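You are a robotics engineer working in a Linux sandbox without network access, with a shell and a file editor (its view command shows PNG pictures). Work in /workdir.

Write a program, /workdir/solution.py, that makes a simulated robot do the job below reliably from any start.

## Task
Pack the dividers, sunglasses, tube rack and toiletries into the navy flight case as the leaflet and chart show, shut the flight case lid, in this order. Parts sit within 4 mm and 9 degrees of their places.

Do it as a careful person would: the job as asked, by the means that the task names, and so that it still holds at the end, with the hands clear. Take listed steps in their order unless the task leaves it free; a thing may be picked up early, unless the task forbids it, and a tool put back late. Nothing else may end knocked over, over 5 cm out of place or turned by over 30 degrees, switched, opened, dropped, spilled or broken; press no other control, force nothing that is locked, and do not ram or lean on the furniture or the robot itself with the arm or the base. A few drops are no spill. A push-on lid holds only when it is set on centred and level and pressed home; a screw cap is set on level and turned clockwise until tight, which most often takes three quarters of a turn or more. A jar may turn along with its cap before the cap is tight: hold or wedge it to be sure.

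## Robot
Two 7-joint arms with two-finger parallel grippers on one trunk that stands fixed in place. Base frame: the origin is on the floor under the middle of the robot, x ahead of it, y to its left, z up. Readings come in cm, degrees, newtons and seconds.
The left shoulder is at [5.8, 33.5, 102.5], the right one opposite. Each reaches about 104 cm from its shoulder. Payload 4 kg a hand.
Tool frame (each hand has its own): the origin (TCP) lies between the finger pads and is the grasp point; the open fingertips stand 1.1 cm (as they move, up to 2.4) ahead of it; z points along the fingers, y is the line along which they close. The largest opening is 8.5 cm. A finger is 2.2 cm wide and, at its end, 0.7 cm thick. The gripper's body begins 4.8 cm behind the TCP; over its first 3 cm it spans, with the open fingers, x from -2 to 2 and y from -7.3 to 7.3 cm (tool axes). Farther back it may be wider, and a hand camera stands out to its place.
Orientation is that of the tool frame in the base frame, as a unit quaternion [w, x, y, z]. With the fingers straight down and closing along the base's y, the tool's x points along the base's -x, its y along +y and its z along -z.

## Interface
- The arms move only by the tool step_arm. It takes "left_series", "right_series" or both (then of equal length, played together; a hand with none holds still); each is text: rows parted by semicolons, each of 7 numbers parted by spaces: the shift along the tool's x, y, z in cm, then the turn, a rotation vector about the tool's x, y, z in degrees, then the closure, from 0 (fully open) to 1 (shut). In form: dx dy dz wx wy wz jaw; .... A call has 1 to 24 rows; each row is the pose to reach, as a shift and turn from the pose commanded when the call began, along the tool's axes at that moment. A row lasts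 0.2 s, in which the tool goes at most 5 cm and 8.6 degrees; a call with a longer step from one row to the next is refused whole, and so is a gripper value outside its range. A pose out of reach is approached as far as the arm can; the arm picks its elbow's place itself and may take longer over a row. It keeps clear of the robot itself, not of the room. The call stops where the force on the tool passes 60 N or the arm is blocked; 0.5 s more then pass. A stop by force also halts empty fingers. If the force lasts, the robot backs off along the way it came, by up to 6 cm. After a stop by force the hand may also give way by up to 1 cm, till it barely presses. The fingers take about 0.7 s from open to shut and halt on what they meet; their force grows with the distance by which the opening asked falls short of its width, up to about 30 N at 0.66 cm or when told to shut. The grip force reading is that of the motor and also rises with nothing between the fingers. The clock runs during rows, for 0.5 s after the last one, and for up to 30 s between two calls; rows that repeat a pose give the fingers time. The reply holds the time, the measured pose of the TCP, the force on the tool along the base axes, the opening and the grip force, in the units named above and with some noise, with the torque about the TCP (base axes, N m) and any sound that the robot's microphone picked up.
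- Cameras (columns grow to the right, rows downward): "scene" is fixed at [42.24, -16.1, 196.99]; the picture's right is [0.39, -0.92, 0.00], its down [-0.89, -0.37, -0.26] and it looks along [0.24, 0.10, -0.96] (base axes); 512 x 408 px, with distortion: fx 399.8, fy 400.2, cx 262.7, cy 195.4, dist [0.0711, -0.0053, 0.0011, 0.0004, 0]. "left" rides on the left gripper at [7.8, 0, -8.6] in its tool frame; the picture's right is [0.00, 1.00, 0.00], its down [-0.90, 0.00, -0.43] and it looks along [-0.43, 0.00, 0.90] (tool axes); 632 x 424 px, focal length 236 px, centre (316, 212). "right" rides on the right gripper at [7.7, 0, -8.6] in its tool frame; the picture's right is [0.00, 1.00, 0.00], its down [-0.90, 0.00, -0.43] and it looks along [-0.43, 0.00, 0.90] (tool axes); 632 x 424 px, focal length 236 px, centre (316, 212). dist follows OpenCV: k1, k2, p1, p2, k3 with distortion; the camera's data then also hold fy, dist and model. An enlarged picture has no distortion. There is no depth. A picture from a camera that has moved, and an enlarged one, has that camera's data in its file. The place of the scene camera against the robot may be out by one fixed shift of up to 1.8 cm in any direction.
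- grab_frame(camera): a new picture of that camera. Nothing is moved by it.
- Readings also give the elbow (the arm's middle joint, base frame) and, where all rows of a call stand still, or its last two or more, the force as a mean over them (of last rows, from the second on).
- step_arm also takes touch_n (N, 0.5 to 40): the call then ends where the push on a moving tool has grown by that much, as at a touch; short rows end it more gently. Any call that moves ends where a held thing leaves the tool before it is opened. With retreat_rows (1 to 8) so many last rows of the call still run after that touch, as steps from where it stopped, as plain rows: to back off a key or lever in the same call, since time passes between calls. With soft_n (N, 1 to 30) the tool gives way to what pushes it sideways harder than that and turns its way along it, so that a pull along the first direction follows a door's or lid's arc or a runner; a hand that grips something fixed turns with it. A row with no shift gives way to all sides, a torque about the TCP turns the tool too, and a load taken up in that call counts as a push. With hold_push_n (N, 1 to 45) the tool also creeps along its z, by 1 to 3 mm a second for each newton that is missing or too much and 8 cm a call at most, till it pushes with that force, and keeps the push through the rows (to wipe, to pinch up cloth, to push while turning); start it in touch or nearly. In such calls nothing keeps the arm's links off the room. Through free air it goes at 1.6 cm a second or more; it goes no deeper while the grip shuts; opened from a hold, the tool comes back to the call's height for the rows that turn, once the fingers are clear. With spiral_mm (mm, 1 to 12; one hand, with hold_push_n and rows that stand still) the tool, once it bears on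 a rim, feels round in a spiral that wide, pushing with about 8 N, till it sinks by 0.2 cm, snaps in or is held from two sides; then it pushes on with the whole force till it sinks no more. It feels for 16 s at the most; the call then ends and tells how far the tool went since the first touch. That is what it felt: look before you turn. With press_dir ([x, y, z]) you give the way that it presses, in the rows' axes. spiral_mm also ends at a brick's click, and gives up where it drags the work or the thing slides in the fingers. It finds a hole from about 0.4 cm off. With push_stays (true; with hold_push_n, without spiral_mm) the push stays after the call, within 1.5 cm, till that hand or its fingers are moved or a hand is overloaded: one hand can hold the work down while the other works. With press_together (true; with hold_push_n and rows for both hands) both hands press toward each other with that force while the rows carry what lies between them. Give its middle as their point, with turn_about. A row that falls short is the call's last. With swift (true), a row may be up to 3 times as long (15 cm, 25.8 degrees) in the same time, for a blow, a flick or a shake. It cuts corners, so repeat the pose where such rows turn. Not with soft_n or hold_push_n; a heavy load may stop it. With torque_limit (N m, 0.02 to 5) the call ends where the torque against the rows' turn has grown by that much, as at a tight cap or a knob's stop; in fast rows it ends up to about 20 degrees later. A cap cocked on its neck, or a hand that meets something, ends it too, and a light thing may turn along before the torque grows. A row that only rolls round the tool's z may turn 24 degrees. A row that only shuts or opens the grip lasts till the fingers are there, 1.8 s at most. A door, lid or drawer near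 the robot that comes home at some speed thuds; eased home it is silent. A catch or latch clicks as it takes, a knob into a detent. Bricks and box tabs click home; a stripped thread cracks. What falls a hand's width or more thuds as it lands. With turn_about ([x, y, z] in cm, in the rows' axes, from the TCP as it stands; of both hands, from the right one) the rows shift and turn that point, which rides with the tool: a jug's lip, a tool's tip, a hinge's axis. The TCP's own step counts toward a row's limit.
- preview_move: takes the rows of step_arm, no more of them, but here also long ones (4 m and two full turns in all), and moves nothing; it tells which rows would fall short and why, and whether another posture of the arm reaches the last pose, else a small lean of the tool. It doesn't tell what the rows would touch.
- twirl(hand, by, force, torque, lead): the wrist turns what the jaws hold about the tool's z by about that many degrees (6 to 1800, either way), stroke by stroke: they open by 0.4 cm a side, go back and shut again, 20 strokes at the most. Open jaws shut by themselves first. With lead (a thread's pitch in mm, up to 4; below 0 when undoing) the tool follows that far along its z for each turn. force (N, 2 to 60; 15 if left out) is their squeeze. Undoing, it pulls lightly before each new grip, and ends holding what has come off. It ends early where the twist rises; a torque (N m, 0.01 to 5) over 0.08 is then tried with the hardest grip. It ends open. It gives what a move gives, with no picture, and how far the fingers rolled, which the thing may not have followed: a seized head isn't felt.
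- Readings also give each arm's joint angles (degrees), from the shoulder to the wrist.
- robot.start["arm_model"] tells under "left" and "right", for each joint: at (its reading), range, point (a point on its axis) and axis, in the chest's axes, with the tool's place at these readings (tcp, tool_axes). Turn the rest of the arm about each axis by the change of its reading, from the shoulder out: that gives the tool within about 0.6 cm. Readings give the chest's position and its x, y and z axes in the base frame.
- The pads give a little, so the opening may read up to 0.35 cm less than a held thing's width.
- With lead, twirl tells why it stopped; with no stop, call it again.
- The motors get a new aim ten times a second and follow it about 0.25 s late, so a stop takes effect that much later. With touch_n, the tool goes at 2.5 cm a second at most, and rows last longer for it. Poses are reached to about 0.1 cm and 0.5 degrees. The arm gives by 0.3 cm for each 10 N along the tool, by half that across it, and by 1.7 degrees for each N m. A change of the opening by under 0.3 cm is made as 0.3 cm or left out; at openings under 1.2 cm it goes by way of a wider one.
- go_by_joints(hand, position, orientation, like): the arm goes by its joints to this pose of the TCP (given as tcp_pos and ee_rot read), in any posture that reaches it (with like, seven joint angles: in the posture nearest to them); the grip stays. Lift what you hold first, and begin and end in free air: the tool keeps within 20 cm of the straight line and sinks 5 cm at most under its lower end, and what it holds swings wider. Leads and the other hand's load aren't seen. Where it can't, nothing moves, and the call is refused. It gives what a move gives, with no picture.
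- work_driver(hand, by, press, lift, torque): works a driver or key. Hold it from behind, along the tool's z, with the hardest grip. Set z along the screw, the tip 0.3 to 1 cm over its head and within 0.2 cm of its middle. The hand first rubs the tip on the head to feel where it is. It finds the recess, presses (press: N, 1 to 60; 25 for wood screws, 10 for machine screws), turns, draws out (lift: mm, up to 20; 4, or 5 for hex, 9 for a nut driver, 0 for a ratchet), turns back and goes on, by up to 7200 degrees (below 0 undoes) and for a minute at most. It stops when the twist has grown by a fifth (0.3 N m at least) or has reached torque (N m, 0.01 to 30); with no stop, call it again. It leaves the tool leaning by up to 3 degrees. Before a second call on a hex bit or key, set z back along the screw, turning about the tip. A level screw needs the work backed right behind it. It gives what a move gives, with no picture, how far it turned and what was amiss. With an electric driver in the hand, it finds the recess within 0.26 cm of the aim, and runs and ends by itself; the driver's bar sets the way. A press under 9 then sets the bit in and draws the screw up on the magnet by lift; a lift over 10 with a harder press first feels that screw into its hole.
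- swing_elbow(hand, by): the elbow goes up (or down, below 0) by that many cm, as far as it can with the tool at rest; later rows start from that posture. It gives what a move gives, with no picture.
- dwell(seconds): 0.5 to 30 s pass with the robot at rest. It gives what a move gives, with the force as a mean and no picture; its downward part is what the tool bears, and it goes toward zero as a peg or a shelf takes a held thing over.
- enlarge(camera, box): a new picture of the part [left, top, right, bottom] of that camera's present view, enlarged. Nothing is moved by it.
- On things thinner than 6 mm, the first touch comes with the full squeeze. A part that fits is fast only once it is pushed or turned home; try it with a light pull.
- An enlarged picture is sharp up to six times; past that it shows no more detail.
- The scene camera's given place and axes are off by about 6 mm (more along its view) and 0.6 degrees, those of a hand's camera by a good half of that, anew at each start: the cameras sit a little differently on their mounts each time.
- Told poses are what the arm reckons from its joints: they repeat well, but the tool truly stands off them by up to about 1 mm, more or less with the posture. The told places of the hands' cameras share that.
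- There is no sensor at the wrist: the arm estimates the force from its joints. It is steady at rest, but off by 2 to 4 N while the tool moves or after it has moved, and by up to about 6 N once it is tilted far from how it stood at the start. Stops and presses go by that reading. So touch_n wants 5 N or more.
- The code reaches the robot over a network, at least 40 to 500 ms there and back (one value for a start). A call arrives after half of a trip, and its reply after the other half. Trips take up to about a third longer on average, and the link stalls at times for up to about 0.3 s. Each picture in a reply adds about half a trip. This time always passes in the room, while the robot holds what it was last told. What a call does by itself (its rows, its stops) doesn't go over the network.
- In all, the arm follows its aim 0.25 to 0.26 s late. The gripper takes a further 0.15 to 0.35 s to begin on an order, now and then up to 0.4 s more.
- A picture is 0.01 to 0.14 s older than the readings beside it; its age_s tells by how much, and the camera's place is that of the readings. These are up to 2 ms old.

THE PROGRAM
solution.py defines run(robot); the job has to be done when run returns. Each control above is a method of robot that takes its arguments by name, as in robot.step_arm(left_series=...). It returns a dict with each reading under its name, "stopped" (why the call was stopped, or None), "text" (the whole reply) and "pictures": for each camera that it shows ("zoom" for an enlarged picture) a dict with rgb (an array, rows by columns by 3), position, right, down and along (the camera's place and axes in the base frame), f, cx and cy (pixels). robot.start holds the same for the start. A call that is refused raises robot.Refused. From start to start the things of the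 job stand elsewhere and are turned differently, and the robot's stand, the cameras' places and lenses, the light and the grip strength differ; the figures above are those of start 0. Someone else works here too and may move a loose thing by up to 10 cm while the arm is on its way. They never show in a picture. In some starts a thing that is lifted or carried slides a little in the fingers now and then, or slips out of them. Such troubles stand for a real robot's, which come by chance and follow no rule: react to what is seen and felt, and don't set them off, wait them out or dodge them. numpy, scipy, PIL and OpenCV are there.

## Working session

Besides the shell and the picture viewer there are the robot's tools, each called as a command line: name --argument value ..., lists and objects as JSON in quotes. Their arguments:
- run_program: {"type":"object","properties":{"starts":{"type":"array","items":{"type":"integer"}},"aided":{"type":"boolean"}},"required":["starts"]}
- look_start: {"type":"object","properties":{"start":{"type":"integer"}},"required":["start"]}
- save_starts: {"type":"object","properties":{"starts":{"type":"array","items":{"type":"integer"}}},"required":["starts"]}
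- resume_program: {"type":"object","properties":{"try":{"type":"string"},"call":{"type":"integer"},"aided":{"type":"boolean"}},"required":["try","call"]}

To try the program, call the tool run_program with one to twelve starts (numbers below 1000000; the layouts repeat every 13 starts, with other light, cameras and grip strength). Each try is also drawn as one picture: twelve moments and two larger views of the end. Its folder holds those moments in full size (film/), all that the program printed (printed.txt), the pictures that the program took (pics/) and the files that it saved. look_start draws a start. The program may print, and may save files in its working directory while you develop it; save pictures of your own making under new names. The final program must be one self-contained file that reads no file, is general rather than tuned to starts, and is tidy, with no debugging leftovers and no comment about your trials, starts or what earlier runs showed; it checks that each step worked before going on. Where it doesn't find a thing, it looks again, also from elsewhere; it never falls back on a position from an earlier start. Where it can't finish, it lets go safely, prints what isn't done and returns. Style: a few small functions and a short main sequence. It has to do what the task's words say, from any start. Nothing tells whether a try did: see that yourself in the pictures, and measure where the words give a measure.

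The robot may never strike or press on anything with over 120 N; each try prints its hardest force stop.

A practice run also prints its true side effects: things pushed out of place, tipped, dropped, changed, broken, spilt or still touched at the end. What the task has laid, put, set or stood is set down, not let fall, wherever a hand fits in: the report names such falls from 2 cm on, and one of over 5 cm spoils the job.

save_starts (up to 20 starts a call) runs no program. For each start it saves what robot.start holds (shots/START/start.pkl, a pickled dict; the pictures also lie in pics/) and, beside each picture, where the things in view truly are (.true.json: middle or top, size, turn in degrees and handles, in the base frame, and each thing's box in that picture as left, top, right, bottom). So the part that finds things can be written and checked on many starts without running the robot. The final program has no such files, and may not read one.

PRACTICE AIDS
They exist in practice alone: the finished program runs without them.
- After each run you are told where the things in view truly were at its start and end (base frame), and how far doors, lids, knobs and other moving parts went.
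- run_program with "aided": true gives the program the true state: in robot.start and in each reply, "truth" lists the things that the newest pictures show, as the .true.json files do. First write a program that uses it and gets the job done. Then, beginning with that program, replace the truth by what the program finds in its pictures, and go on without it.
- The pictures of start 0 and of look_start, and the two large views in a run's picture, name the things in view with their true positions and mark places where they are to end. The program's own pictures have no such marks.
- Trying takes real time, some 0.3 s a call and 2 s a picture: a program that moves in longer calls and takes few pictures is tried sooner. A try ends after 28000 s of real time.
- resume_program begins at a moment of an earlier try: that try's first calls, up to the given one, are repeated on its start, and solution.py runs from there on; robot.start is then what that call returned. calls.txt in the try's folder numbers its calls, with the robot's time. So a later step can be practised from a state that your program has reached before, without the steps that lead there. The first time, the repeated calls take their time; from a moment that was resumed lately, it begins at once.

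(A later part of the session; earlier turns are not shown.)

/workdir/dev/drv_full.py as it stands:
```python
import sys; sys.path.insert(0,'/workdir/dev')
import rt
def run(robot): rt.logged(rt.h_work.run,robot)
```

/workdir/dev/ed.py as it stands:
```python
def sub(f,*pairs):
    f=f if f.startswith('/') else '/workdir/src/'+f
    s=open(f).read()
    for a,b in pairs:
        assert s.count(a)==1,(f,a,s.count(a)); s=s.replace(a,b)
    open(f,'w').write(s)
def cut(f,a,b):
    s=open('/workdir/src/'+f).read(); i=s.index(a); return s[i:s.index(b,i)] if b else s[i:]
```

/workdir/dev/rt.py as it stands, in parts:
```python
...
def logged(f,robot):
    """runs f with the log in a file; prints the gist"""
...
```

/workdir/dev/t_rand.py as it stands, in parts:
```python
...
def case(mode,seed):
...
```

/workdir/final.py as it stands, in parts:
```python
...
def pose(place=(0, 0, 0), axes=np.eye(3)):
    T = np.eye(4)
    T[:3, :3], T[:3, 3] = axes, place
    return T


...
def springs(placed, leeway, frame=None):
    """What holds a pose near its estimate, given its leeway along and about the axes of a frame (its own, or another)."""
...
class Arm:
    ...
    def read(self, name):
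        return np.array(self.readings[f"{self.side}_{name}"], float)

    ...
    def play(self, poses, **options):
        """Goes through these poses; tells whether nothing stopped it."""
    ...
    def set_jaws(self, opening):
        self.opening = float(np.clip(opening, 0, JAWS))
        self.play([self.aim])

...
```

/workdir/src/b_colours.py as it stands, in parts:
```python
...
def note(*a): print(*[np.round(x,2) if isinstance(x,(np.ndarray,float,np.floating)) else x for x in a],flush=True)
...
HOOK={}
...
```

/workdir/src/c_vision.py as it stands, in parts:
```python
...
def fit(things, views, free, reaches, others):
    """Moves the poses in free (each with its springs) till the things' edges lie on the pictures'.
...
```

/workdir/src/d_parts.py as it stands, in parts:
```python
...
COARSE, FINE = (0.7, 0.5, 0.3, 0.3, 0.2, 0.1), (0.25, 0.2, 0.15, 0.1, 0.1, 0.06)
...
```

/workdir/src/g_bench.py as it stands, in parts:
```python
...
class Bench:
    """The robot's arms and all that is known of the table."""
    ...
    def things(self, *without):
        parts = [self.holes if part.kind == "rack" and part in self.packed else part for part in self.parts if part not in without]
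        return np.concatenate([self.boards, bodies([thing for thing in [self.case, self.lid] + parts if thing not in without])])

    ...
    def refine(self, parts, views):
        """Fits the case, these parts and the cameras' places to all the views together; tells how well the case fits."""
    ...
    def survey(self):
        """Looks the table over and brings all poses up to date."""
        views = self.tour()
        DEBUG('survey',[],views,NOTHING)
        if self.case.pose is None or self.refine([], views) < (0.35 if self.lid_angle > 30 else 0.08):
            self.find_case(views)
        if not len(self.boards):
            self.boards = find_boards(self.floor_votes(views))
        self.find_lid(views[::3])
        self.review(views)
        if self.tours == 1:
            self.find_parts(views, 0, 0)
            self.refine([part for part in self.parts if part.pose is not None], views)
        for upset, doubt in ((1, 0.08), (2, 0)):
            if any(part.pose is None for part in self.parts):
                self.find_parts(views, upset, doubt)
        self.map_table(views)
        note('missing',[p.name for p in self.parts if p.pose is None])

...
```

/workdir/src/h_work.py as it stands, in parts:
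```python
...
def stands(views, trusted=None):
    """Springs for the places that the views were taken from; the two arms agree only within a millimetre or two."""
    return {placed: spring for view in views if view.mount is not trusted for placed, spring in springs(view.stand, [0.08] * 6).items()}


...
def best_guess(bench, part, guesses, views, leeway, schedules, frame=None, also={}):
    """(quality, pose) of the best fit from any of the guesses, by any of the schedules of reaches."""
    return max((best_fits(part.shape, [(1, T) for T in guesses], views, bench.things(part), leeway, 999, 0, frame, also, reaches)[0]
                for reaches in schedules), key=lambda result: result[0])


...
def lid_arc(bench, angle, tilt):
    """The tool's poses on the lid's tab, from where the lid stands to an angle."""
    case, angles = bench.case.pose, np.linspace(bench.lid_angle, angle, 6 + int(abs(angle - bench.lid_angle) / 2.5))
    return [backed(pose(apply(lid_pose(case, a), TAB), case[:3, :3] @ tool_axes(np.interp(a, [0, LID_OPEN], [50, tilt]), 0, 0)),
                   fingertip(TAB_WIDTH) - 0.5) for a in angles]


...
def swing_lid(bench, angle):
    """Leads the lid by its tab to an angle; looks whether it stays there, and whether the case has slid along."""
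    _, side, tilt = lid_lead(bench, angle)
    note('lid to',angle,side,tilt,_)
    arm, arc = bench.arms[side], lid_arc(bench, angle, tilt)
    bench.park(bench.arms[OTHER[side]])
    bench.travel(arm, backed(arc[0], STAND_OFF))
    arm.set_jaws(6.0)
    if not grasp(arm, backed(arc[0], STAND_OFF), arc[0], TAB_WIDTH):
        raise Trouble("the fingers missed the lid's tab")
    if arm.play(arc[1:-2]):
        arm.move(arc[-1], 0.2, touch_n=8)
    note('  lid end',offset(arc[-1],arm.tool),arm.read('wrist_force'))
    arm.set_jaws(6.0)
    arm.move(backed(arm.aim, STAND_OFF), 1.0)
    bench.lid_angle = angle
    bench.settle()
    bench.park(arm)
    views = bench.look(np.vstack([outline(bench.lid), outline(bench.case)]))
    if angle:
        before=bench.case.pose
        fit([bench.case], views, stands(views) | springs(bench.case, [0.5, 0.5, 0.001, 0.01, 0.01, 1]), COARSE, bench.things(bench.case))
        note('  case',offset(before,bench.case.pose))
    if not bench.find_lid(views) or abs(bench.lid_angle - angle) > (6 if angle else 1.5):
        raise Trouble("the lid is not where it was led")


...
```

```bash
cd /workdir/dev; export OMP_NUM_THREADS=1 OPENBLAS_NUM_THREADS=1
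python - <<'E'
from ed import *
sub('h_work.py',('''        fit([bench.case], views, stands(views) | springs(bench.case, [0.5, 0.5, 0.001, 0.01, 0.01, 1]), COARSE, bench.things(bench.case))
''','''        slid = [bench.case.pose @ pose((way, 0, 0)) for way in (0, 1.3, 2.6)]
        bench.case.pose = best_guess(bench, bench.case, slid, views, [0.5, 0.5, 0.001, 0.01, 0.01, 1], [COARSE])[1]
'''),
('''    if arm.play(arc[1:-2]):''','''    if HOOK.get('ease'): arm.set_jaws(arm.read("width") - HOOK['ease']); note('  eased',arm.read('width'),arm.read('gripper_force'))
    if arm.play(arc[1:-2]):'''),
('''np.interp(a, [0, LID_OPEN], [50, tilt])''','''np.interp(a, *HOOK.get('tilts',([0, LID_OPEN], [50, tilt])))'''))
sub('g_bench.py',('''        if self.case.pose is None or self.refine([], views) < (0.35 if self.lid_angle > 30 else 0.08):''','''        if self.case.pose is None or (self.lid_angle > 30 and self.refine([], views) < 0.35):'''))
E
cat ../src/b_colours.py; grep -n -A22 "^def best_fits" ../src/d_parts.py
cat > ../solution.py <<'E'
import sys; sys.path.insert(0,'/workdir/dev')
import rt
from h_work import *
def main(robot):
    b=Bench(robot); b.survey()
    for ease,tilts in ((.15,None),(0,([0,50,100],[50,80,32])),(.15,([0,50,100],[50,70,38]))):
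        for low in (LID_AJAR,0):
            HOOK['ease']=0; HOOK.pop('tilts',0)
            swing_lid(b,low)
            HOOK['ease']=ease
            if tilts: HOOK['tilts']=tilts
            print('VARIANT',ease,tilts,low)
            try: swing_lid(b,LID_OPEN)
            except Trouble as e: print('Looking',e); b.lid_angle=100; b.survey()
    print('All is',b.case.pose[:3,3],b.lid_angle)
def run(robot): rt.logged(main,robot)
E
```

```text
from a_geometry import *
import pickle,os
COLOURS=['wood','shade','tray','navy','lining','lens','black','tan','white','green','yellow','orange','purple','plum','leaf','moss','pink','blue','gold','red','teal','steel','mint','grey']
def colour_odds():
    if not os.path.exists('/workdir/dev/colours.pkl'): return None
    return pickle.load(open('/workdir/dev/colours.pkl','rb'))
def note(*a): print(*[np.round(x,2) if isinstance(x,(np.ndarray,float,np.floating)) else x for x in a],flush=True)
def ang(T): z=T[:3,2]; return 't%d h%d r%d'%(np.degrees(np.arccos(-z[2].clip(-1,1))),np.degrees(np.arctan2(z[1],z[0])),np.degrees(np.arctan2(T[1,0],T[0,0])))
HOOK={}
def DEBUG(*a): return HOOK['debug'](*a) if HOOK else ''
87:def best_fits(shape, matches, views, others, leeway, count, spread=1.0, frame=None, also={}, reaches=COARSE):
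88-    """Fits the shape to the edges from each of the best distinct matches; gives (quality, pose), best first."""
89-    def fitted(T, rounds):
90-        thing, before = Placed(T, shape), [placed.pose for placed in also]
91-        quality = fit([thing], views, springs(thing, leeway, frame) | also, rounds, others)[thing][0]
92-        for placed, where in zip(also, before):
93-            placed.pose = where
94-        return quality, thing.pose
95-
96-    def alike(T, other):
97-        return np.linalg.norm(apply(T, shape.centre) - apply(other, shape.centre)) < 1.5 * spread and apart(T, other)[1] < 25 * spread
98-
99-    def distinct(ranked, most):
100-        kept = []
101-        for score, T in ranked:
102-            if len(kept) < most and score >= 0.35 * ranked[0][0] and not any(alike(T, other) for other in kept):
103-                kept.append(T)
104-        return kept
105-
106-    rough = sorted((fitted(T, reaches[:3]) for T in distinct(matches, count)), key=lambda result: -result[0])
107-    return sorted((fitted(T, reaches) for T in distinct(rough, 5)), key=lambda result: -result[0])
```

run_program --starts '[68]'

```text
start 68: the program ran to its end; ended at 804 s after 353 calls; force stops 0; side effects: none; picture: runs/026_start68/film.png
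truly, at the start (base frame, cm): tan divider middle [49.1, 22.8, 75.5], turned -90.0 degrees; tan divider middle [59.8, 29.7, 76.1], turned -92.0 degrees; tan divider middle [65.0, 29.5, 76.1], turned -92.0 degrees; folded white sunglasses middle [75.4, 29.1, 77.1], turned -92.0 degrees; folded green sunglasses middle [70.2, 29.3, 77.1], turned -92.0 degrees; folded yellow sunglasses middle [85.2, 26.4, 75.7], turned -86.0 degrees; cream tube rack middle [94.6, -3.2, 76.0], turned 51.0 degrees; sun cream tube middle [59.6, -30.0, 78.4], turned 112.0 degrees; night cream tube middle [58.4, -38.8, 78.1], turned 80.0 degrees; foot cream tube middle [78.6, -36.8, 78.4], turned -23.0 degrees; face wash tube middle [52.2, -35.2, 78.1], turned -19.0 degrees; hand gel bottle middle [63.1, -35.9, 77.7], turned -175.0 degrees; perfume roller middle [65.7, -29.8, 77.6], turned 74.0 degrees; lip balm stick middle [78.6, -28.9, 77.2], turned -60.0 degrees; eye drop bottle middle [53.9, -26.2, 77.0], turned 72.0 degrees; mint tin middle [75.3, -17.9, 75.3], turned -32.0 degrees
truly, at the end (base frame, cm): tan divider middle [49.1, 22.8, 75.5], turned -90.0 degrees; tan divider middle [59.8, 29.7, 76.1], turned -92.0 degrees; tan divider middle [65.0, 29.5, 76.1], turned -92.0 degrees; folded white sunglasses middle [75.4, 29.1, 77.1], turned -92.0 degrees; folded green sunglasses middle [70.2, 29.3, 77.1], turned -92.0 degrees; folded yellow sunglasses middle [85.2, 26.4, 75.7], turned -86.0 degrees; cream tube rack middle [94.6, -3.2, 76.0], turned 51.0 degrees; sun cream tube middle [59.6, -30.0, 78.4], turned 112.0 degrees; night cream tube middle [58.4, -38.8, 78.1], turned 80.0 degrees; foot cream tube middle [78.6, -36.8, 78.4], turned -23.0 degrees; face wash tube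 middle [52.2, -35.2, 78.1], turned -19.0 degrees; hand gel bottle middle [63.1, -35.9, 77.7], turned -175.0 degrees; perfume roller middle [65.7, -29.8, 77.6], turned 74.0 degrees; lip balm stick middle [78.6, -28.9, 77.2], turned -60.0 degrees; eye drop bottle middle [53.9, -26.2, 77.0], turned 72.0 degrees; mint tin middle [75.3, -17.9, 75.3], turned -32.0 degrees
All is [71.34 -0.58 73.86] 99.00234808287965 caught 0 real 397 cpu 41 MB 228
```

```bash
cd /workdir/runs; cut -c1-150 026_start68/log.txt | grep -v "^  gripped" | head -90
```

```text
refine 0.6 [68.06 -0.11 73.85]
lid 0.47 99.57 #2@137
  found yellow sunglasses 0 0.61 [85.27 26.32 75.5 ] [ 0.02 -0.86 -0.51]
refine 0.6 [68.03 -0.11 73.85]
missing []
lid to 54.0 right 38 1.42
  lid end [-0.08  0.03  0.16  0.2  -0.    0.18] [-1.3  3.7  1.3]
  case [-0.04 -0.02  0.   -0.   -0.   -0.09]
lid 0.5 53.5 #3@216
VARIANT 0.15 None 54.0
lid to 100.0 right 38 1.42
  eased 4.4 19.6
  lid end [-0.01  0.04 -0.1   0.03  0.31  0.08] [-2.2  1.6 -7. ]
  case [ 0.45 -0.04  0.   -0.   -0.    0.13]
lid 0.52 99.1 #4@267
lid to 0 right 38 1.42
  lid end [-0.27  0.07  0.11  0.14  0.37  0.25] [-4.6 -1.2  1. ]
lid 0.46 0.06 #5@325
VARIANT 0.15 None 0
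lid to 100.0 right 38 1.42
  eased 4.4 20.7
  lid end [-0.05 -0.11 -0.04  0.06  0.1  -0.16] [-2.5  0.5 -8. ]
  case [ 1.06 -0.13  0.   -0.   -0.01 -0.04]
lid 0.52 99.07 #6@383
lid to 54.0 right 38 1.42
  lid end [-0.19  0.02  0.32  0.13 -0.14  0.03] [-4.9  0.   4.7]
  case [ 0.05  0.02  0.    0.   -0.   -0.07]
lid 0.53 54.44 #7@432
VARIANT 0 ([0, 50, 100], [50, 80, 32]) 54.0
lid to 100.0 right 38 1.42
  lid end [-0.05 -0.04 -0.01 -0.09 -0.02  0.02] [-0.3 -0.9  0.3]
  case [ 0.21 -0.05  0.    0.   -0.01 -0.05]
lid 0.53 99.38 #8@473
lid to 0 right 38 1.42
  lid end [-0.16  0.07  0.16 -0.08 -0.02  0.05] [-3.9  1.   0.3]
lid 0.45 0.04 #9@531
VARIANT 0 ([0, 50, 100], [50, 80, 32]) 0
lid to 100.0 right 38 1.42
  lid end [-0.02 -0.    0.15  0.2  -0.49 -0.09] [-0.4  2.1 -7.7]
  case [ 1.52  0.05  0.    0.   -0.    0.16]
lid 0.54 99.23 #10@587
lid to 54.0 right 38 1.42
  lid end [-0.19 -0.01  0.12  0.02  0.01 -0.06] [-0.8  1.1  1.1]
  case [-0.07 -0.04 -0.   -0.   -0.   -0.13]
lid 0.5 53.34 #11@635
VARIANT 0.15 ([0, 50, 100], [50, 70, 38]) 54.0
lid to 100.0 right 38 1.42
  eased 4.4 20.9
  lid end [-0.11 -0.03 -0.03 -0.01 -0.03  0.18] [-3.3  0.6 -6.4]
  case [ 0.36 -0.16  0.   -0.   -0.01  0.2 ]
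lid 0.54 99.21 #12@688
lid to 0 right 38 1.42
  lid end [-0.16  0.03  0.13  0.09 -0.01  0.28] [-5.7  2.4  1.5]
lid 0.44 -0.03 #13@746
VARIANT 0.15 ([0, 50, 100], [50, 70, 38]) 0
lid to 100.0 right 38 1.42
  eased 4.4 20.3
  lid end [-0.16  0.    0.16  0.02 -0.13  0.24] [-2.7  1.4  0.3]
  case [-0.22 -0.1   0.   -0.   -0.01  0.3 ]
lid 0.52 99.0 #14@804
All is [71.34 -0.58 73.86] 99.00234808287965
```

```bash
cd /workdir/dev; export OMP_NUM_THREADS=1 OPENBLAS_NUM_THREADS=1
python - <<'E'
from ed import *
sub('h_work.py',
('''    if HOOK.get('ease'): arm.set_jaws(arm.read("width") - HOOK['ease']); note('  eased',arm.read('width'),arm.read('gripper_force'))
''','''    if angle > bench.lid_angle:
        arm.set_jaws(arm.read("width") - 0.15)  # a light pinch lets the tab turn, so that the case is not dragged along
        note('  eased',arm.read('width'),arm.read('gripper_force'))
'''),
('''np.interp(a, *HOOK.get('tilts',([0, LID_OPEN], [50, tilt])))''','''np.interp(a, [0, LID_OPEN], [50, tilt])'''))
E
grep -n -A32 "^def swing_lid" ../src/h_work.py; cat ../src/f_plan.py; cat ../src/d_parts.py | head -86
```

```text
253:def swing_lid(bench, angle):
254-    """Leads the lid by its tab to an angle; looks whether it stays there, and whether the case has slid along."""
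255-    _, side, tilt = lid_lead(bench, angle)
256-    note('lid to',angle,side,tilt,_)
257-    arm, arc = bench.arms[side], lid_arc(bench, angle, tilt)
258-    bench.park(bench.arms[OTHER[side]])
259-    bench.travel(arm, backed(arc[0], STAND_OFF))
260-    arm.set_jaws(6.0)
261-    if not grasp(arm, backed(arc[0], STAND_OFF), arc[0], TAB_WIDTH):
262-        raise Trouble("the fingers missed the lid's tab")
263-    if angle > bench.lid_angle:
264-        arm.set_jaws(arm.read("width") - 0.15)  # a light pinch lets the tab turn, so that the case is not dragged along
265-        note('  eased',arm.read('width'),arm.read('gripper_force'))
266-    if arm.play(arc[1:-2]):
267-        arm.move(arc[-1], 0.2, touch_n=8)
268-    note('  lid end',offset(arc[-1],arm.tool),arm.read('wrist_force'))
269-    arm.set_jaws(6.0)
270-    arm.move(backed(arm.aim, STAND_OFF), 1.0)
271-    bench.lid_angle = angle
272-    bench.settle()
273-    bench.park(arm)
274-    views = bench.look(np.vstack([outline(bench.lid), outline(bench.case)]))
275-    if angle:
276-        before=bench.case.pose
277-        slid = [bench.case.pose @ pose((way, 0, 0)) for way in (0, 1.3, 2.6)]
278-        bench.case.pose = best_guess(bench, bench.case, slid, views, [0.5, 0.5, 0.001, 0.01, 0.01, 1], [COARSE])[1]
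279-        note('  case',offset(before,bench.case.pose))
280-    if not bench.find_lid(views) or abs(bench.lid_angle - angle) > (6 if angle else 1.5):
281-        raise Trouble("the lid is not where it was led")
282-
283-
284-def clear_way(bench, part):
285-    """Moves aside what keeps the hands from a part: the lid, or a part that is to be packed later."""
from e_arm import *
# ---------------------------------------------------------------- planning

STAND_OFF, DETOUR, PASSING = 7.0, 4.0, 11.0
TILTS = [s * tilt for tilt in (8, 16, 25, 35, 45, 55, 65, 75, 90, 110, 135, 160) for s in (1, -1)] + [0, 180]
HAND_POINTS = np.vstack([brick(-1.4, 1.4, -4.2, 4.2, -10, -6.2), brick(-5.8, 7.8, -1.3, 1.3, -10, -9), brick(-3, 3, -3, 3, -HAND, -10)])
MEETINGS = np.array([pose((58, y, 98), turn("z", yaw) @ turn("x", roll) @ turn("z", spin))
                     for y in (0, 12, -12) for yaw in range(0, 360, 30) for roll in range(0, 360, 30) for spin in (0, 90)])


class Grip:
    """A way to hold a part: the tool's pose in the part's frame, the width there, and how poor a hold it is.

    A grip may be askew to the part's faces; square is the one that comes of it if the part turns to suit the pads.
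    """

    def __init__(self, tool, width, cost=0.0, square=None):
        self.tool, self.width, self.cost, self.square = tool, width, cost, square or self


def grip_spots(part):
    """(cost, middle of the pads' contact, turn of a hand that comes from above and closes along y, width, most lean, most twist)"""
    top, plain, sideways = part.shape.corners[:, 2].max(), np.eye(3), turn("z", 90)
    front, behind = turn("x", 90), turn("x", -90)
    if part.kind == "divider":
        return ([(cost, (x, 0, 2.6), plain, 1.1, 36, 0) for cost, x in ((0, 0), (0.8, 3), (0.8, -3))]
                + [(1, (x, y, 1.5), axes, 3.0, 12, 24) for x in (0, 4, -4) for y, axes in ((-0.5, front), (0.5, behind))])
    if part.kind == "sunglasses":
        return ([(0.3 * abs(x), (x, -0.025, z), plain, 2.05, 24, 0) for x, z in ((0, 4.15), (3.2, 4.15), (-3.2, 3.2))]
                + [(1.6, (x, -0.025, 4.55), plain, 2.05, 24, 0) for x in (3.2, -3.2)]
                + [(1, (x, -0.75, 0.9), plain, 0.6, 12, 0) for x in (2.5, -2.5)]
                + [(1, (x, y, 2.5), axes, 5.0, 12, 24) for x in (3.39, -3.39) for y, axes in ((-0.5, front), (0.0, behind))]
                + [(y + 0.4 * s, (s * 4.38, y, 1.43), behind @ turn("z", s * 55.6), 0.55, 6, 0) for s in (1, -1) for y in (0.8, 1.1, 1.3)])
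    if part.kind == "rack":
        return ([(0, (0, 0, 3.0), plain, 0.72, 0, 0), (0.4, (0, 0, 3.5), plain, 0.72, 0, 20), (2, (0, 0, 3.4), sideways, 4.0, 0, 20)]
                + [(3, (x, y, 0.75), turn("z", yaw) @ front, 1.5, 6, 0) for x, y, yaw in ((0, -4, 0), (8.2, 0, 90))])
    if part.kind == "tube":
        return ([(0, (0, 0, top - 1.6), plain, 1.2, 0, 30), (1, (0, 0, top - 3.6), sideways, 2.9, 0, 0), (2, (0, 0.6, top - 3.6), sideways, 2.9, 0, 12)]
                + [(2.5, turn("z", yaw) @ [0.5, 0, 1.1], turn("z", yaw), 2.36, 0, 0) for yaw in range(0, 180, 15)])
    if part.kind == "bottle":
        radius, neck = part.shape.body[1, 4, 0], 2 * part.shape.body[0, 4, 2]
        heights = [(0, top - 1.2, 1.2)] if radius == 1.2 else [(0, neck - 1.3, 1.2), (0.5, top - 0.6, radius)]
        return [(cost + x, (x, 0, z), plain, 2 * radius, 0, 0) for cost, z, radius in heights + [(2.5, 1.3, 1.2)] for x in (0, 0.55)]
    x, y = 2 * part.shape.corners[:, :2].max(0)
    return [(cost, (0, 0, z), axes, width, 0, 0) for cost, z in ((0, top - 0.7), (0.3, top - 0.2), (0.9, top + 0.2), (2, 0.7))
            for axes, width in [(plain, y)] + [(sideways, x)] * (part.kind == "plug")]


@lru_cache(None)
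def grips(part):
    """All the grips on a part: each spot with the hand tilted about its closing line, and somewhat askew."""
    out = []
    for cost, point, axes, width, lean, twist in grip_spots(part):
        skews = [(abs(a) / (8 if lean > 12 else 4) + abs(b) / 14, axes @ turn("z", b) @ turn("x", a))
                 for a in range(-lean, lean + 1, 6) for b in range(-twist, twist + 1, max(twist // 2, 1)) if a or b]
        for tilt, roll in itertools.product(TILTS, (0, 180) if part.twin == 360 else (0,)):
            hand = pose(axes=tool_axes(tilt, 0, roll)) @ pose((0.9 - fingertip(width)) * UP)
            blind = not part.long and np.hypot(*(pose(point, axes) @ hand @ CAMERA)[:2, 3]) < 4
            square = Grip(pose(point, axes) @ hand, width, cost + 0.8 * blind)
            out += [square] + [Grip(pose(point, skew) @ hand, width, square.cost + extra, square) for extra, skew in skews]
    return out


def eases(part):
    """(cost, pose against its place) in which a part may be let go: it may lean or be turned a little, or be just short."""
    turns = {"divider": ("x", 2, -2, 3, -3), "sunglasses": ("x", 3, -3, 6, -6), "tube": ("z", 3, -3)}.get(part.kind, "x")
    shorts = {"sunglasses": (0.4, 0.8, 1.2), "plug": (0.3, 0.6), "pot": (0.3, 0.6)}.get(part.kind, ())
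    return [(2 * bool(angle) + abs(angle) / 2 + 2.5 * short, raised(turned(np.eye(4), UP, turn(turns[0], angle)), short))
            for angle in (0, *turns[1:]) for short in (0, *shorts)]


def strain(side, tools, level=0.0, spare=0.0):
    """How awkward tool poses are for an arm over a table at some level, if it is to have some reach to spare."""
    lowest = tools[..., 2, 3] + (tools[..., 2, :3] @ HAND_POINTS.T).min(-1)
    tilt, length = np.degrees(np.arccos(np.clip(-tools[..., 2, 2], -1, 1))), stretch(side, tools) + spare
    return np.where((length < 73.0) & (tilt < 105) & (lowest > level), (tilt / 50) ** 2 + (0.4 + 2 * spare) * np.maximum(length - 71, 0), NEVER)


def pick_cost(side, grip, tool, own, obstacles, give):
    """(cost, (where to start from, tool pose, opening)) for the way in and the first lift, if the obstacles give way by so much."""
    gap = min(clearance(side, tool, grip.width, obstacles) + give, 1.2)
    if gap < 0.1 or gaps(moved(tool, hand_body(round(min(grip.width + 3.5, JAWS), 1))), own).min() < -0.5 or posture(side, lifted(side, tool, 3)) is None:
        return NEVER, None
    for start in (backed(tool, STAND_OFF), lifted(side, tool, STAND_OFF)):
        best = 0.1, None
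        if clearance(side, start, grip.width + 0.9, obstacles) > 0.6:
            for opening in sorted({round(min(grip.width + extra, JAWS), 1) for extra in (0.6, 1.0, 1.5, 2.3, 3.5)}):
                hands = np.concatenate([moved(T, hand_body(opening)) for T in [tool] + between(tool, start, 3)])
                play, around = gaps(hands, own).min(), min(gaps(hands, obstacles).min() + give, gap)
                if around < best[0] - 0.05:
                    break
                room = min(around, play + 0.3 * (play > 0.1)) + 0.05 * min(play, 1)
                best = max(best, (room, (start, tool, opening)), key=lambda option: option[0])
        if best[1]:
            return 2.5 * (1.25 - best[0]) ** 2, best[1]
    return NEVER, None


def eased(part, width):
    """The opening at which the fingers come off a part; a tube gets wider toward its crimp."""
    return 4.2 if part.kind == "tube" and width > 2 else width + 0.6


def put_cost(side, tool, opening, obstacles, entry):
    """(cost, tool pose) for the way down from the height of entry, and out again."""
    gap = clearance(side, tool, opening, obstacles)
    if gap > -0.4:
        gap = min(gap, clearance(side, raised(tool, entry + 0.4), opening, obstacles), clearance(side, lifted(side, tool, entry + 3), opening, obstacles))
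    return (4 * max(0.7 - gap, 0) ** 2 if gap > -0.4 else NEVER), tool


class Planner:
    """Works out how the hands can bring a part from where it is to a goal or, without a goal, to a free spot.

    A place is "here", "goal" or the number of a stage: an upright pose on the bare table, to take the part afresh.
    """

    def __init__(self, part, goal, obstacles, level, stages):
        self.part, self.obstacles, self.level, self.grips = part, obstacles, level, grips(part)
        self.held = [grip if part.kind == "sunglasses" else grip.square for grip in self.grips]
        self.places, self.stages = {"here": part.pose, "goal": goal, **dict(enumerate(stages))}, len(stages)
        self.least, self.take, self.put, self.carry, self.pass_on = map(lru_cache(None), (self.least, self.take, self.put, self.carry, self.pass_on))

    def options(self, side, some, at):
        """Costs and tool poses for some grips on the part at a place: a row for each way in which it may be there."""
        costs, ways = zip(*(eases(self.part) if at == "goal" else [(0.0, np.eye(4))]))
        if self.places[at] is None:
            return np.full((1, len(some)), NEVER), [[None]]
        tools = (self.places[at] @ self.part.twins[:, None] @ np.array(ways)).reshape(-1, 1, 4, 4) @ np.array([grip.tool for grip in some])
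        failed = sum(np.maximum(2 - 1.7 * np.linalg.norm(tools[..., :3, 3] - spot, axis=-1), 0) for spot in self.part.failures)
        return np.tile(costs, len(self.part.twins))[:, None] + failed + strain(side, tools, self.level, 0.4 * (at == "goal")), tools

    def least(self, side, at, taking):
        """For each grip, the least that it can cost at a place."""
        return self.options(side, self.grips if taking else self.held, at)[0].min(0)

    def take(self, side, grip, at):
        """(cost, (where to start from, tool pose, opening)) for taking the part."""
        costs, tools = self.options(side, [grip], at)
        own, goal = moved(self.places[at], self.part.shape.body), self.places["goal"]
        give = 0.25 if at == "here" and goal is not None and self.part.error(goal)[0] < 2 else 0
        return cheapest(zip(costs[:, 0], tools), lambda tool: pick_cost(side, grip, tool[0], own, self.obstacles[side], give))

    def put(self, side, grip, at):
        """(cost, tool pose) for setting the part down."""
        costs, tools = self.options(side, [grip], at)
        entry = ENTRY[self.part.kind] if at == "goal" else 0.5
        return cheapest(zip(costs[:, 0], tools), lambda tool: put_cost(side, tool[0], eased(self.part, grip.width), self.obstacles[side], entry))

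    def carry(self, start, end):
        """(cost, (side, grip)) for bringing the part from one place to another in a single hold."""
        def examine(item):
            side, grip, held, least = item
            if self.put(side, held, end)[0] == NEVER if end == "goal" else self.take(side, grip, start)[0] == NEVER:
                return NEVER, None
            return self.take(side, grip, start)[0] + self.put(side, held, end)[0] - least, (side, grip)

        return cheapest([(grip.cost + least, (side, grip, held, least)) for side in SIDES for grip, held, least
                         in zip(self.grips, self.held, self.least(side, start, True) + self.least(side, end, False))], examine, 16, 0.4)

    def stage(self, first_leg):
        """(cost, stage) for going by way of the table, where first_leg(stage) is the cost of getting there."""
        best = NEVER, None
        for at in range(self.stages):
            cost = first_leg(at) + DETOUR
            if cost < best[0]:
                best = min(best, (cost + (0 if self.places["goal"] is None else self.carry(at, "goal")[0]), at), key=lambda option: option[0])
            if best[0] < DETOUR + 4 + 0.4 * at:
                break
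        return best

    def deliver(self, side, grip):
        """(cost, where to set the part down) from a hold."""
        direct = self.put(side, grip, "goal")[0], "goal"
        return direct if direct[0] < DETOUR + 2 else min(direct, self.stage(lambda at: self.put(side, grip, at)[0]), key=lambda option: option[0])

    def pass_on(self, side, grip):
        """(cost, (the other hand's grip, the part's pose in the air)) for passing the part to the other hand."""
        other, giver = OTHER[side], moved(grip.tool, hand_body(round(min(grip.width + 1.0, JAWS), 1)))

        def meet(T, taken):
            if clearance(side, T @ grip.tool, grip.width, self.obstacles[side]) < 2:
                return NEVER, None
            obstacles = np.concatenate([self.obstacles[None], arm_chain(side, posture(side, T @ grip.tool))[1]])
            return (0 if min(clearance(other, backed(T @ taken.tool, back), JAWS, obstacles) for back in (0, STAND_OFF)) > 2 else NEVER), T

        def examine(item):
            taken, least = item
            gap = min(gaps(moved(backed(taken.tool, back), hand_body(round(taken.width + 2.0, 1))), giver).min() for back in (0, 3, STAND_OFF))
            if gap < 0.4:
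                return NEVER, None
            cost, meeting = cheapest(zip(strain(side, MEETINGS @ grip.tool) + strain(other, MEETINGS @ taken.tool), MEETINGS), lambda T: meet(T, taken))
            return (NEVER, None) if meeting is None else (max(2.5 - gap, 0) + 0.3 * cost + self.deliver(other, taken)[0] - least, (taken, meeting))

        takers = [Grip(twin @ one.tool, one.width, one.cost) for twin in self.part.twins[::len(self.part.twins) // 7 + 1]
                  for one in self.grips if one.square is one and one.tool[2, 2] < -0.5]
        least = np.minimum(self.options(other, takers, "goal")[0].min(0), DETOUR)
        return cheapest([(taken.cost + cost, (taken, cost)) for taken, cost in zip(takers, least)], examine, 14, 3)

    def first_hold(self):
        """The hand and the grip to begin with, or None."""
        def by_other_hand(item):
            side, grip, least = item
            cost = self.take(side, grip, "here")[0] - least
            return (cost if cost == NEVER or self.pass_on(side, grip.square)[1] else NEVER), (side, grip)

        cost, hold = self.carry("here", "goal")
        if cost > DETOUR + 4:
            staged, at = self.stage(lambda at: self.carry("here", at)[0])
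            cost, hold = (staged, self.carry("here", at)[1]) if staged < cost else (cost, hold)
        takes = [(PASSING + grip.cost + least, (side, grip, least)) for side in SIDES for grip, least in zip(self.grips, self.least(side, "here", True))]
        return cheapest(takes, by_other_hand, cost, 0.8)[1] or hold
from c_vision import *
# ---------------------------------------------------------------- the things to pack

# For each kind of part: how deep it goes into its holder, and how well its edges must be met to count as seen.
ENTRY = {"divider": 3.4, "sunglasses": 3.4, "rack": 3.4, "tube": 1.5, "bottle": 1.5, "plug": 0.9, "pot": 0.9}
WELL_SEEN = {"divider": 0.4, "sunglasses": 0.48, "rack": 0.6, "tube": 0.35, "bottle": 0.4, "plug": 0.38, "pot": 0.3}
COARSE, FINE = (0.7, 0.5, 0.3, 0.3, 0.2, 0.1), (0.25, 0.2, 0.15, 0.1, 0.1, 0.06)
SNUG, LOOSE, FLAT = [0.1, 0.06, 0.1, 1.2, 1.5, 1.2], [1, 1, 0.3, 3, 3, 10], [2, 2, 2, 0.01, 0.01, 8]


class Part(Placed):
    """A thing to pack. Its place is given in its holder, the case or the rack; turns about its z by twin look alike.

    Its play is how it may shift and turn between the pads, against which a divider lies flat.
    Its failures are the places of the TCP where taking it or setting it down did not work.
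    """

    def __init__(self, name, kind, shape, place, yaw=0.0, twin=360):
        super().__init__(None, shape)
        self.name, self.kind, self.twin = name, kind, twin
        self.place = pose(place, turn("z", yaw))
        self.twins = np.array([pose(axes=turn("z", yaw)) for yaw in range(0, 360, twin or 12)])
        self.play = np.multiply(SNUG, [1, 1, 1, 0.04 if kind == "divider" else 1, 1, 1])
        self.long, self.tumbled, self.failures = kind in ("divider", "sunglasses", "rack"), False, []

    def error(self, T):
        """By what distance and angle the part is off a pose, but for turns that look alike."""
        angle = min(apart(self.pose, twin)[1] for twin in T @ self.twins)
        if not self.twin:
            angle = np.degrees(np.arccos(np.clip(self.pose[:3, 2] @ T[:3, 2], -1, 1)))
        return np.array([np.linalg.norm(apply(self.pose, self.shape.centre) - apply(T, self.shape.centre)), angle])

    def stances(self, level, upset):
        """How it may rest over the origin: as laid out (upset 0), fallen over (1), or aslant and on top of things (2)."""
        rolls = range(0, 360, 30) if upset == 2 else [0, 60, 90, 120, 180, 240, 270, 300] if self.kind == "sunglasses" else [0, 90, 180, 270] if upset else [0]
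        pitches = [0, 20, -20] if upset == 2 else [0, 90, -90] if upset and self.kind == "plug" else [0]
        rises = np.arange(0.1, 5.5, 0.7) if upset == 2 else (0.1, 0.65)
        out = []
        for roll, pitch in itertools.product(rolls, pitches):
            rest = pose(axes=turn("y", pitch) @ turn("x", roll)) @ pose(-self.shape.centre)
            low = apply(rest, self.shape.corners)[:, 2].min()
            yaws = np.arange(0, 360 if roll or pitch else self.twin or 1, min(40 / self.shape.radius, 15))
            out += [pose((level + rise - low) * UP, turn("z", yaw)) @ rest for yaw in yaws for rise in rises]
        return out


def packing_list():
    """The parts in the leaflet's order, with their places as the chart shows them."""
    divider = divider_shape()
    parts = [Part("divider", "divider", divider, (x, 5.2, FLOOR), -90, 180) for x in SLOTS]
    parts += [Part(f"{colour} sunglasses", "sunglasses", sunglasses_shape(colour, roundness), (x, 5.2, FLOOR), -90)
              for colour, roundness, x in (("white", 0.8, 7.95), ("green", 0.98, 4.35), ("yellow", 0.665, 0.75))]
    parts.append(Part("tube rack", "rack", rack_shape(), RACK_PLACE, 0, 180))
    tubes = {"sun cream": ("orange", "white", 8.7), "night cream": ("purple", "plum", 8.1),
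             "foot cream": ("leaf", "moss", 8.7), "face wash": ("pink", "white", 8.1)}
    bottles = {"hand gel": ("blue", "white", 2.14, 5.8, 0.9, 7.4), "perfume": ("black", "gold", 1.61, 4.5, 1.2, 7.2),
               "lip balm": ("red", "red", 1.44, 3.5, 1.2, 6.4), "eye drops": ("white", "teal", 1.5, 4.12, 0.78, 6.0)}
    parts += [Part(name, "tube", tube_shape(*look), (*hole, 0), 90, 180) for (name, look), hole in zip(tubes.items(), HOLES)]
    parts += [Part(name, "bottle", bottle_shape(*look), (*hole, 0), 0, 0) for (name, look), hole in zip(bottles.items(), HOLES[4:])]
    return parts + [Part("plug", "plug", plug_shape(), (-6.1, 0, FLOOR)),
                    Part("earplug pot", "pot", pot_shape("yellow", "yellow", "yellow", 1.6, 3.0), (-6.1, 5.2, FLOOR), 0, 0),
                    Part("mint tin", "pot", pot_shape("steel", "mint", "grey", 2.0, 2.6), (-6.1, 10.4, FLOOR), 0, 0)]


def bodies(things):
    return np.concatenate([NOTHING] + [thing.body for thing in things if thing.pose is not None])


def stood(T, shape, level):
    """The pose that a shape has if it stands upright on the table where it is."""
    return pose([*apply(T, shape.centre)[:2], level], turn("z", np.degrees(np.arctan2(T[1, 0], T[0, 0]))))


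def lettering(pot, views, others):
    """1 if the views show lettering on the pot's top, -1 if they show it plain, 0 if they do not show it."""
    points = apply(pot.pose, lathe(*((radius, 2 * pot.shape.centre[2]) for radius in (0.25, 0.45, 0.65, 0.85))))
    signs = [0]
    for view in views:
        eye, pixels = view.camera[:3, 3], view.project(points)[0]
        clear = first_hit(eye, points - eye, np.concatenate([view.hands, others]), 0.2) > 1
        if unit(eye - points[0]) @ pot.pose[:3, 2] > 0.3 and view.holds(pixels).all() and clear.all():
            low, high = np.percentile(view.rgb[tuple(pixels.astype(int).T[::-1])][:, 0], (5, 95))
            signs.append(1 if low < 0.75 * high else -1)
    return max(signs) or min(signs)
```

```bash
cd /workdir; cp dev/drv_full.py solution.py
```

```text
(no output)
```

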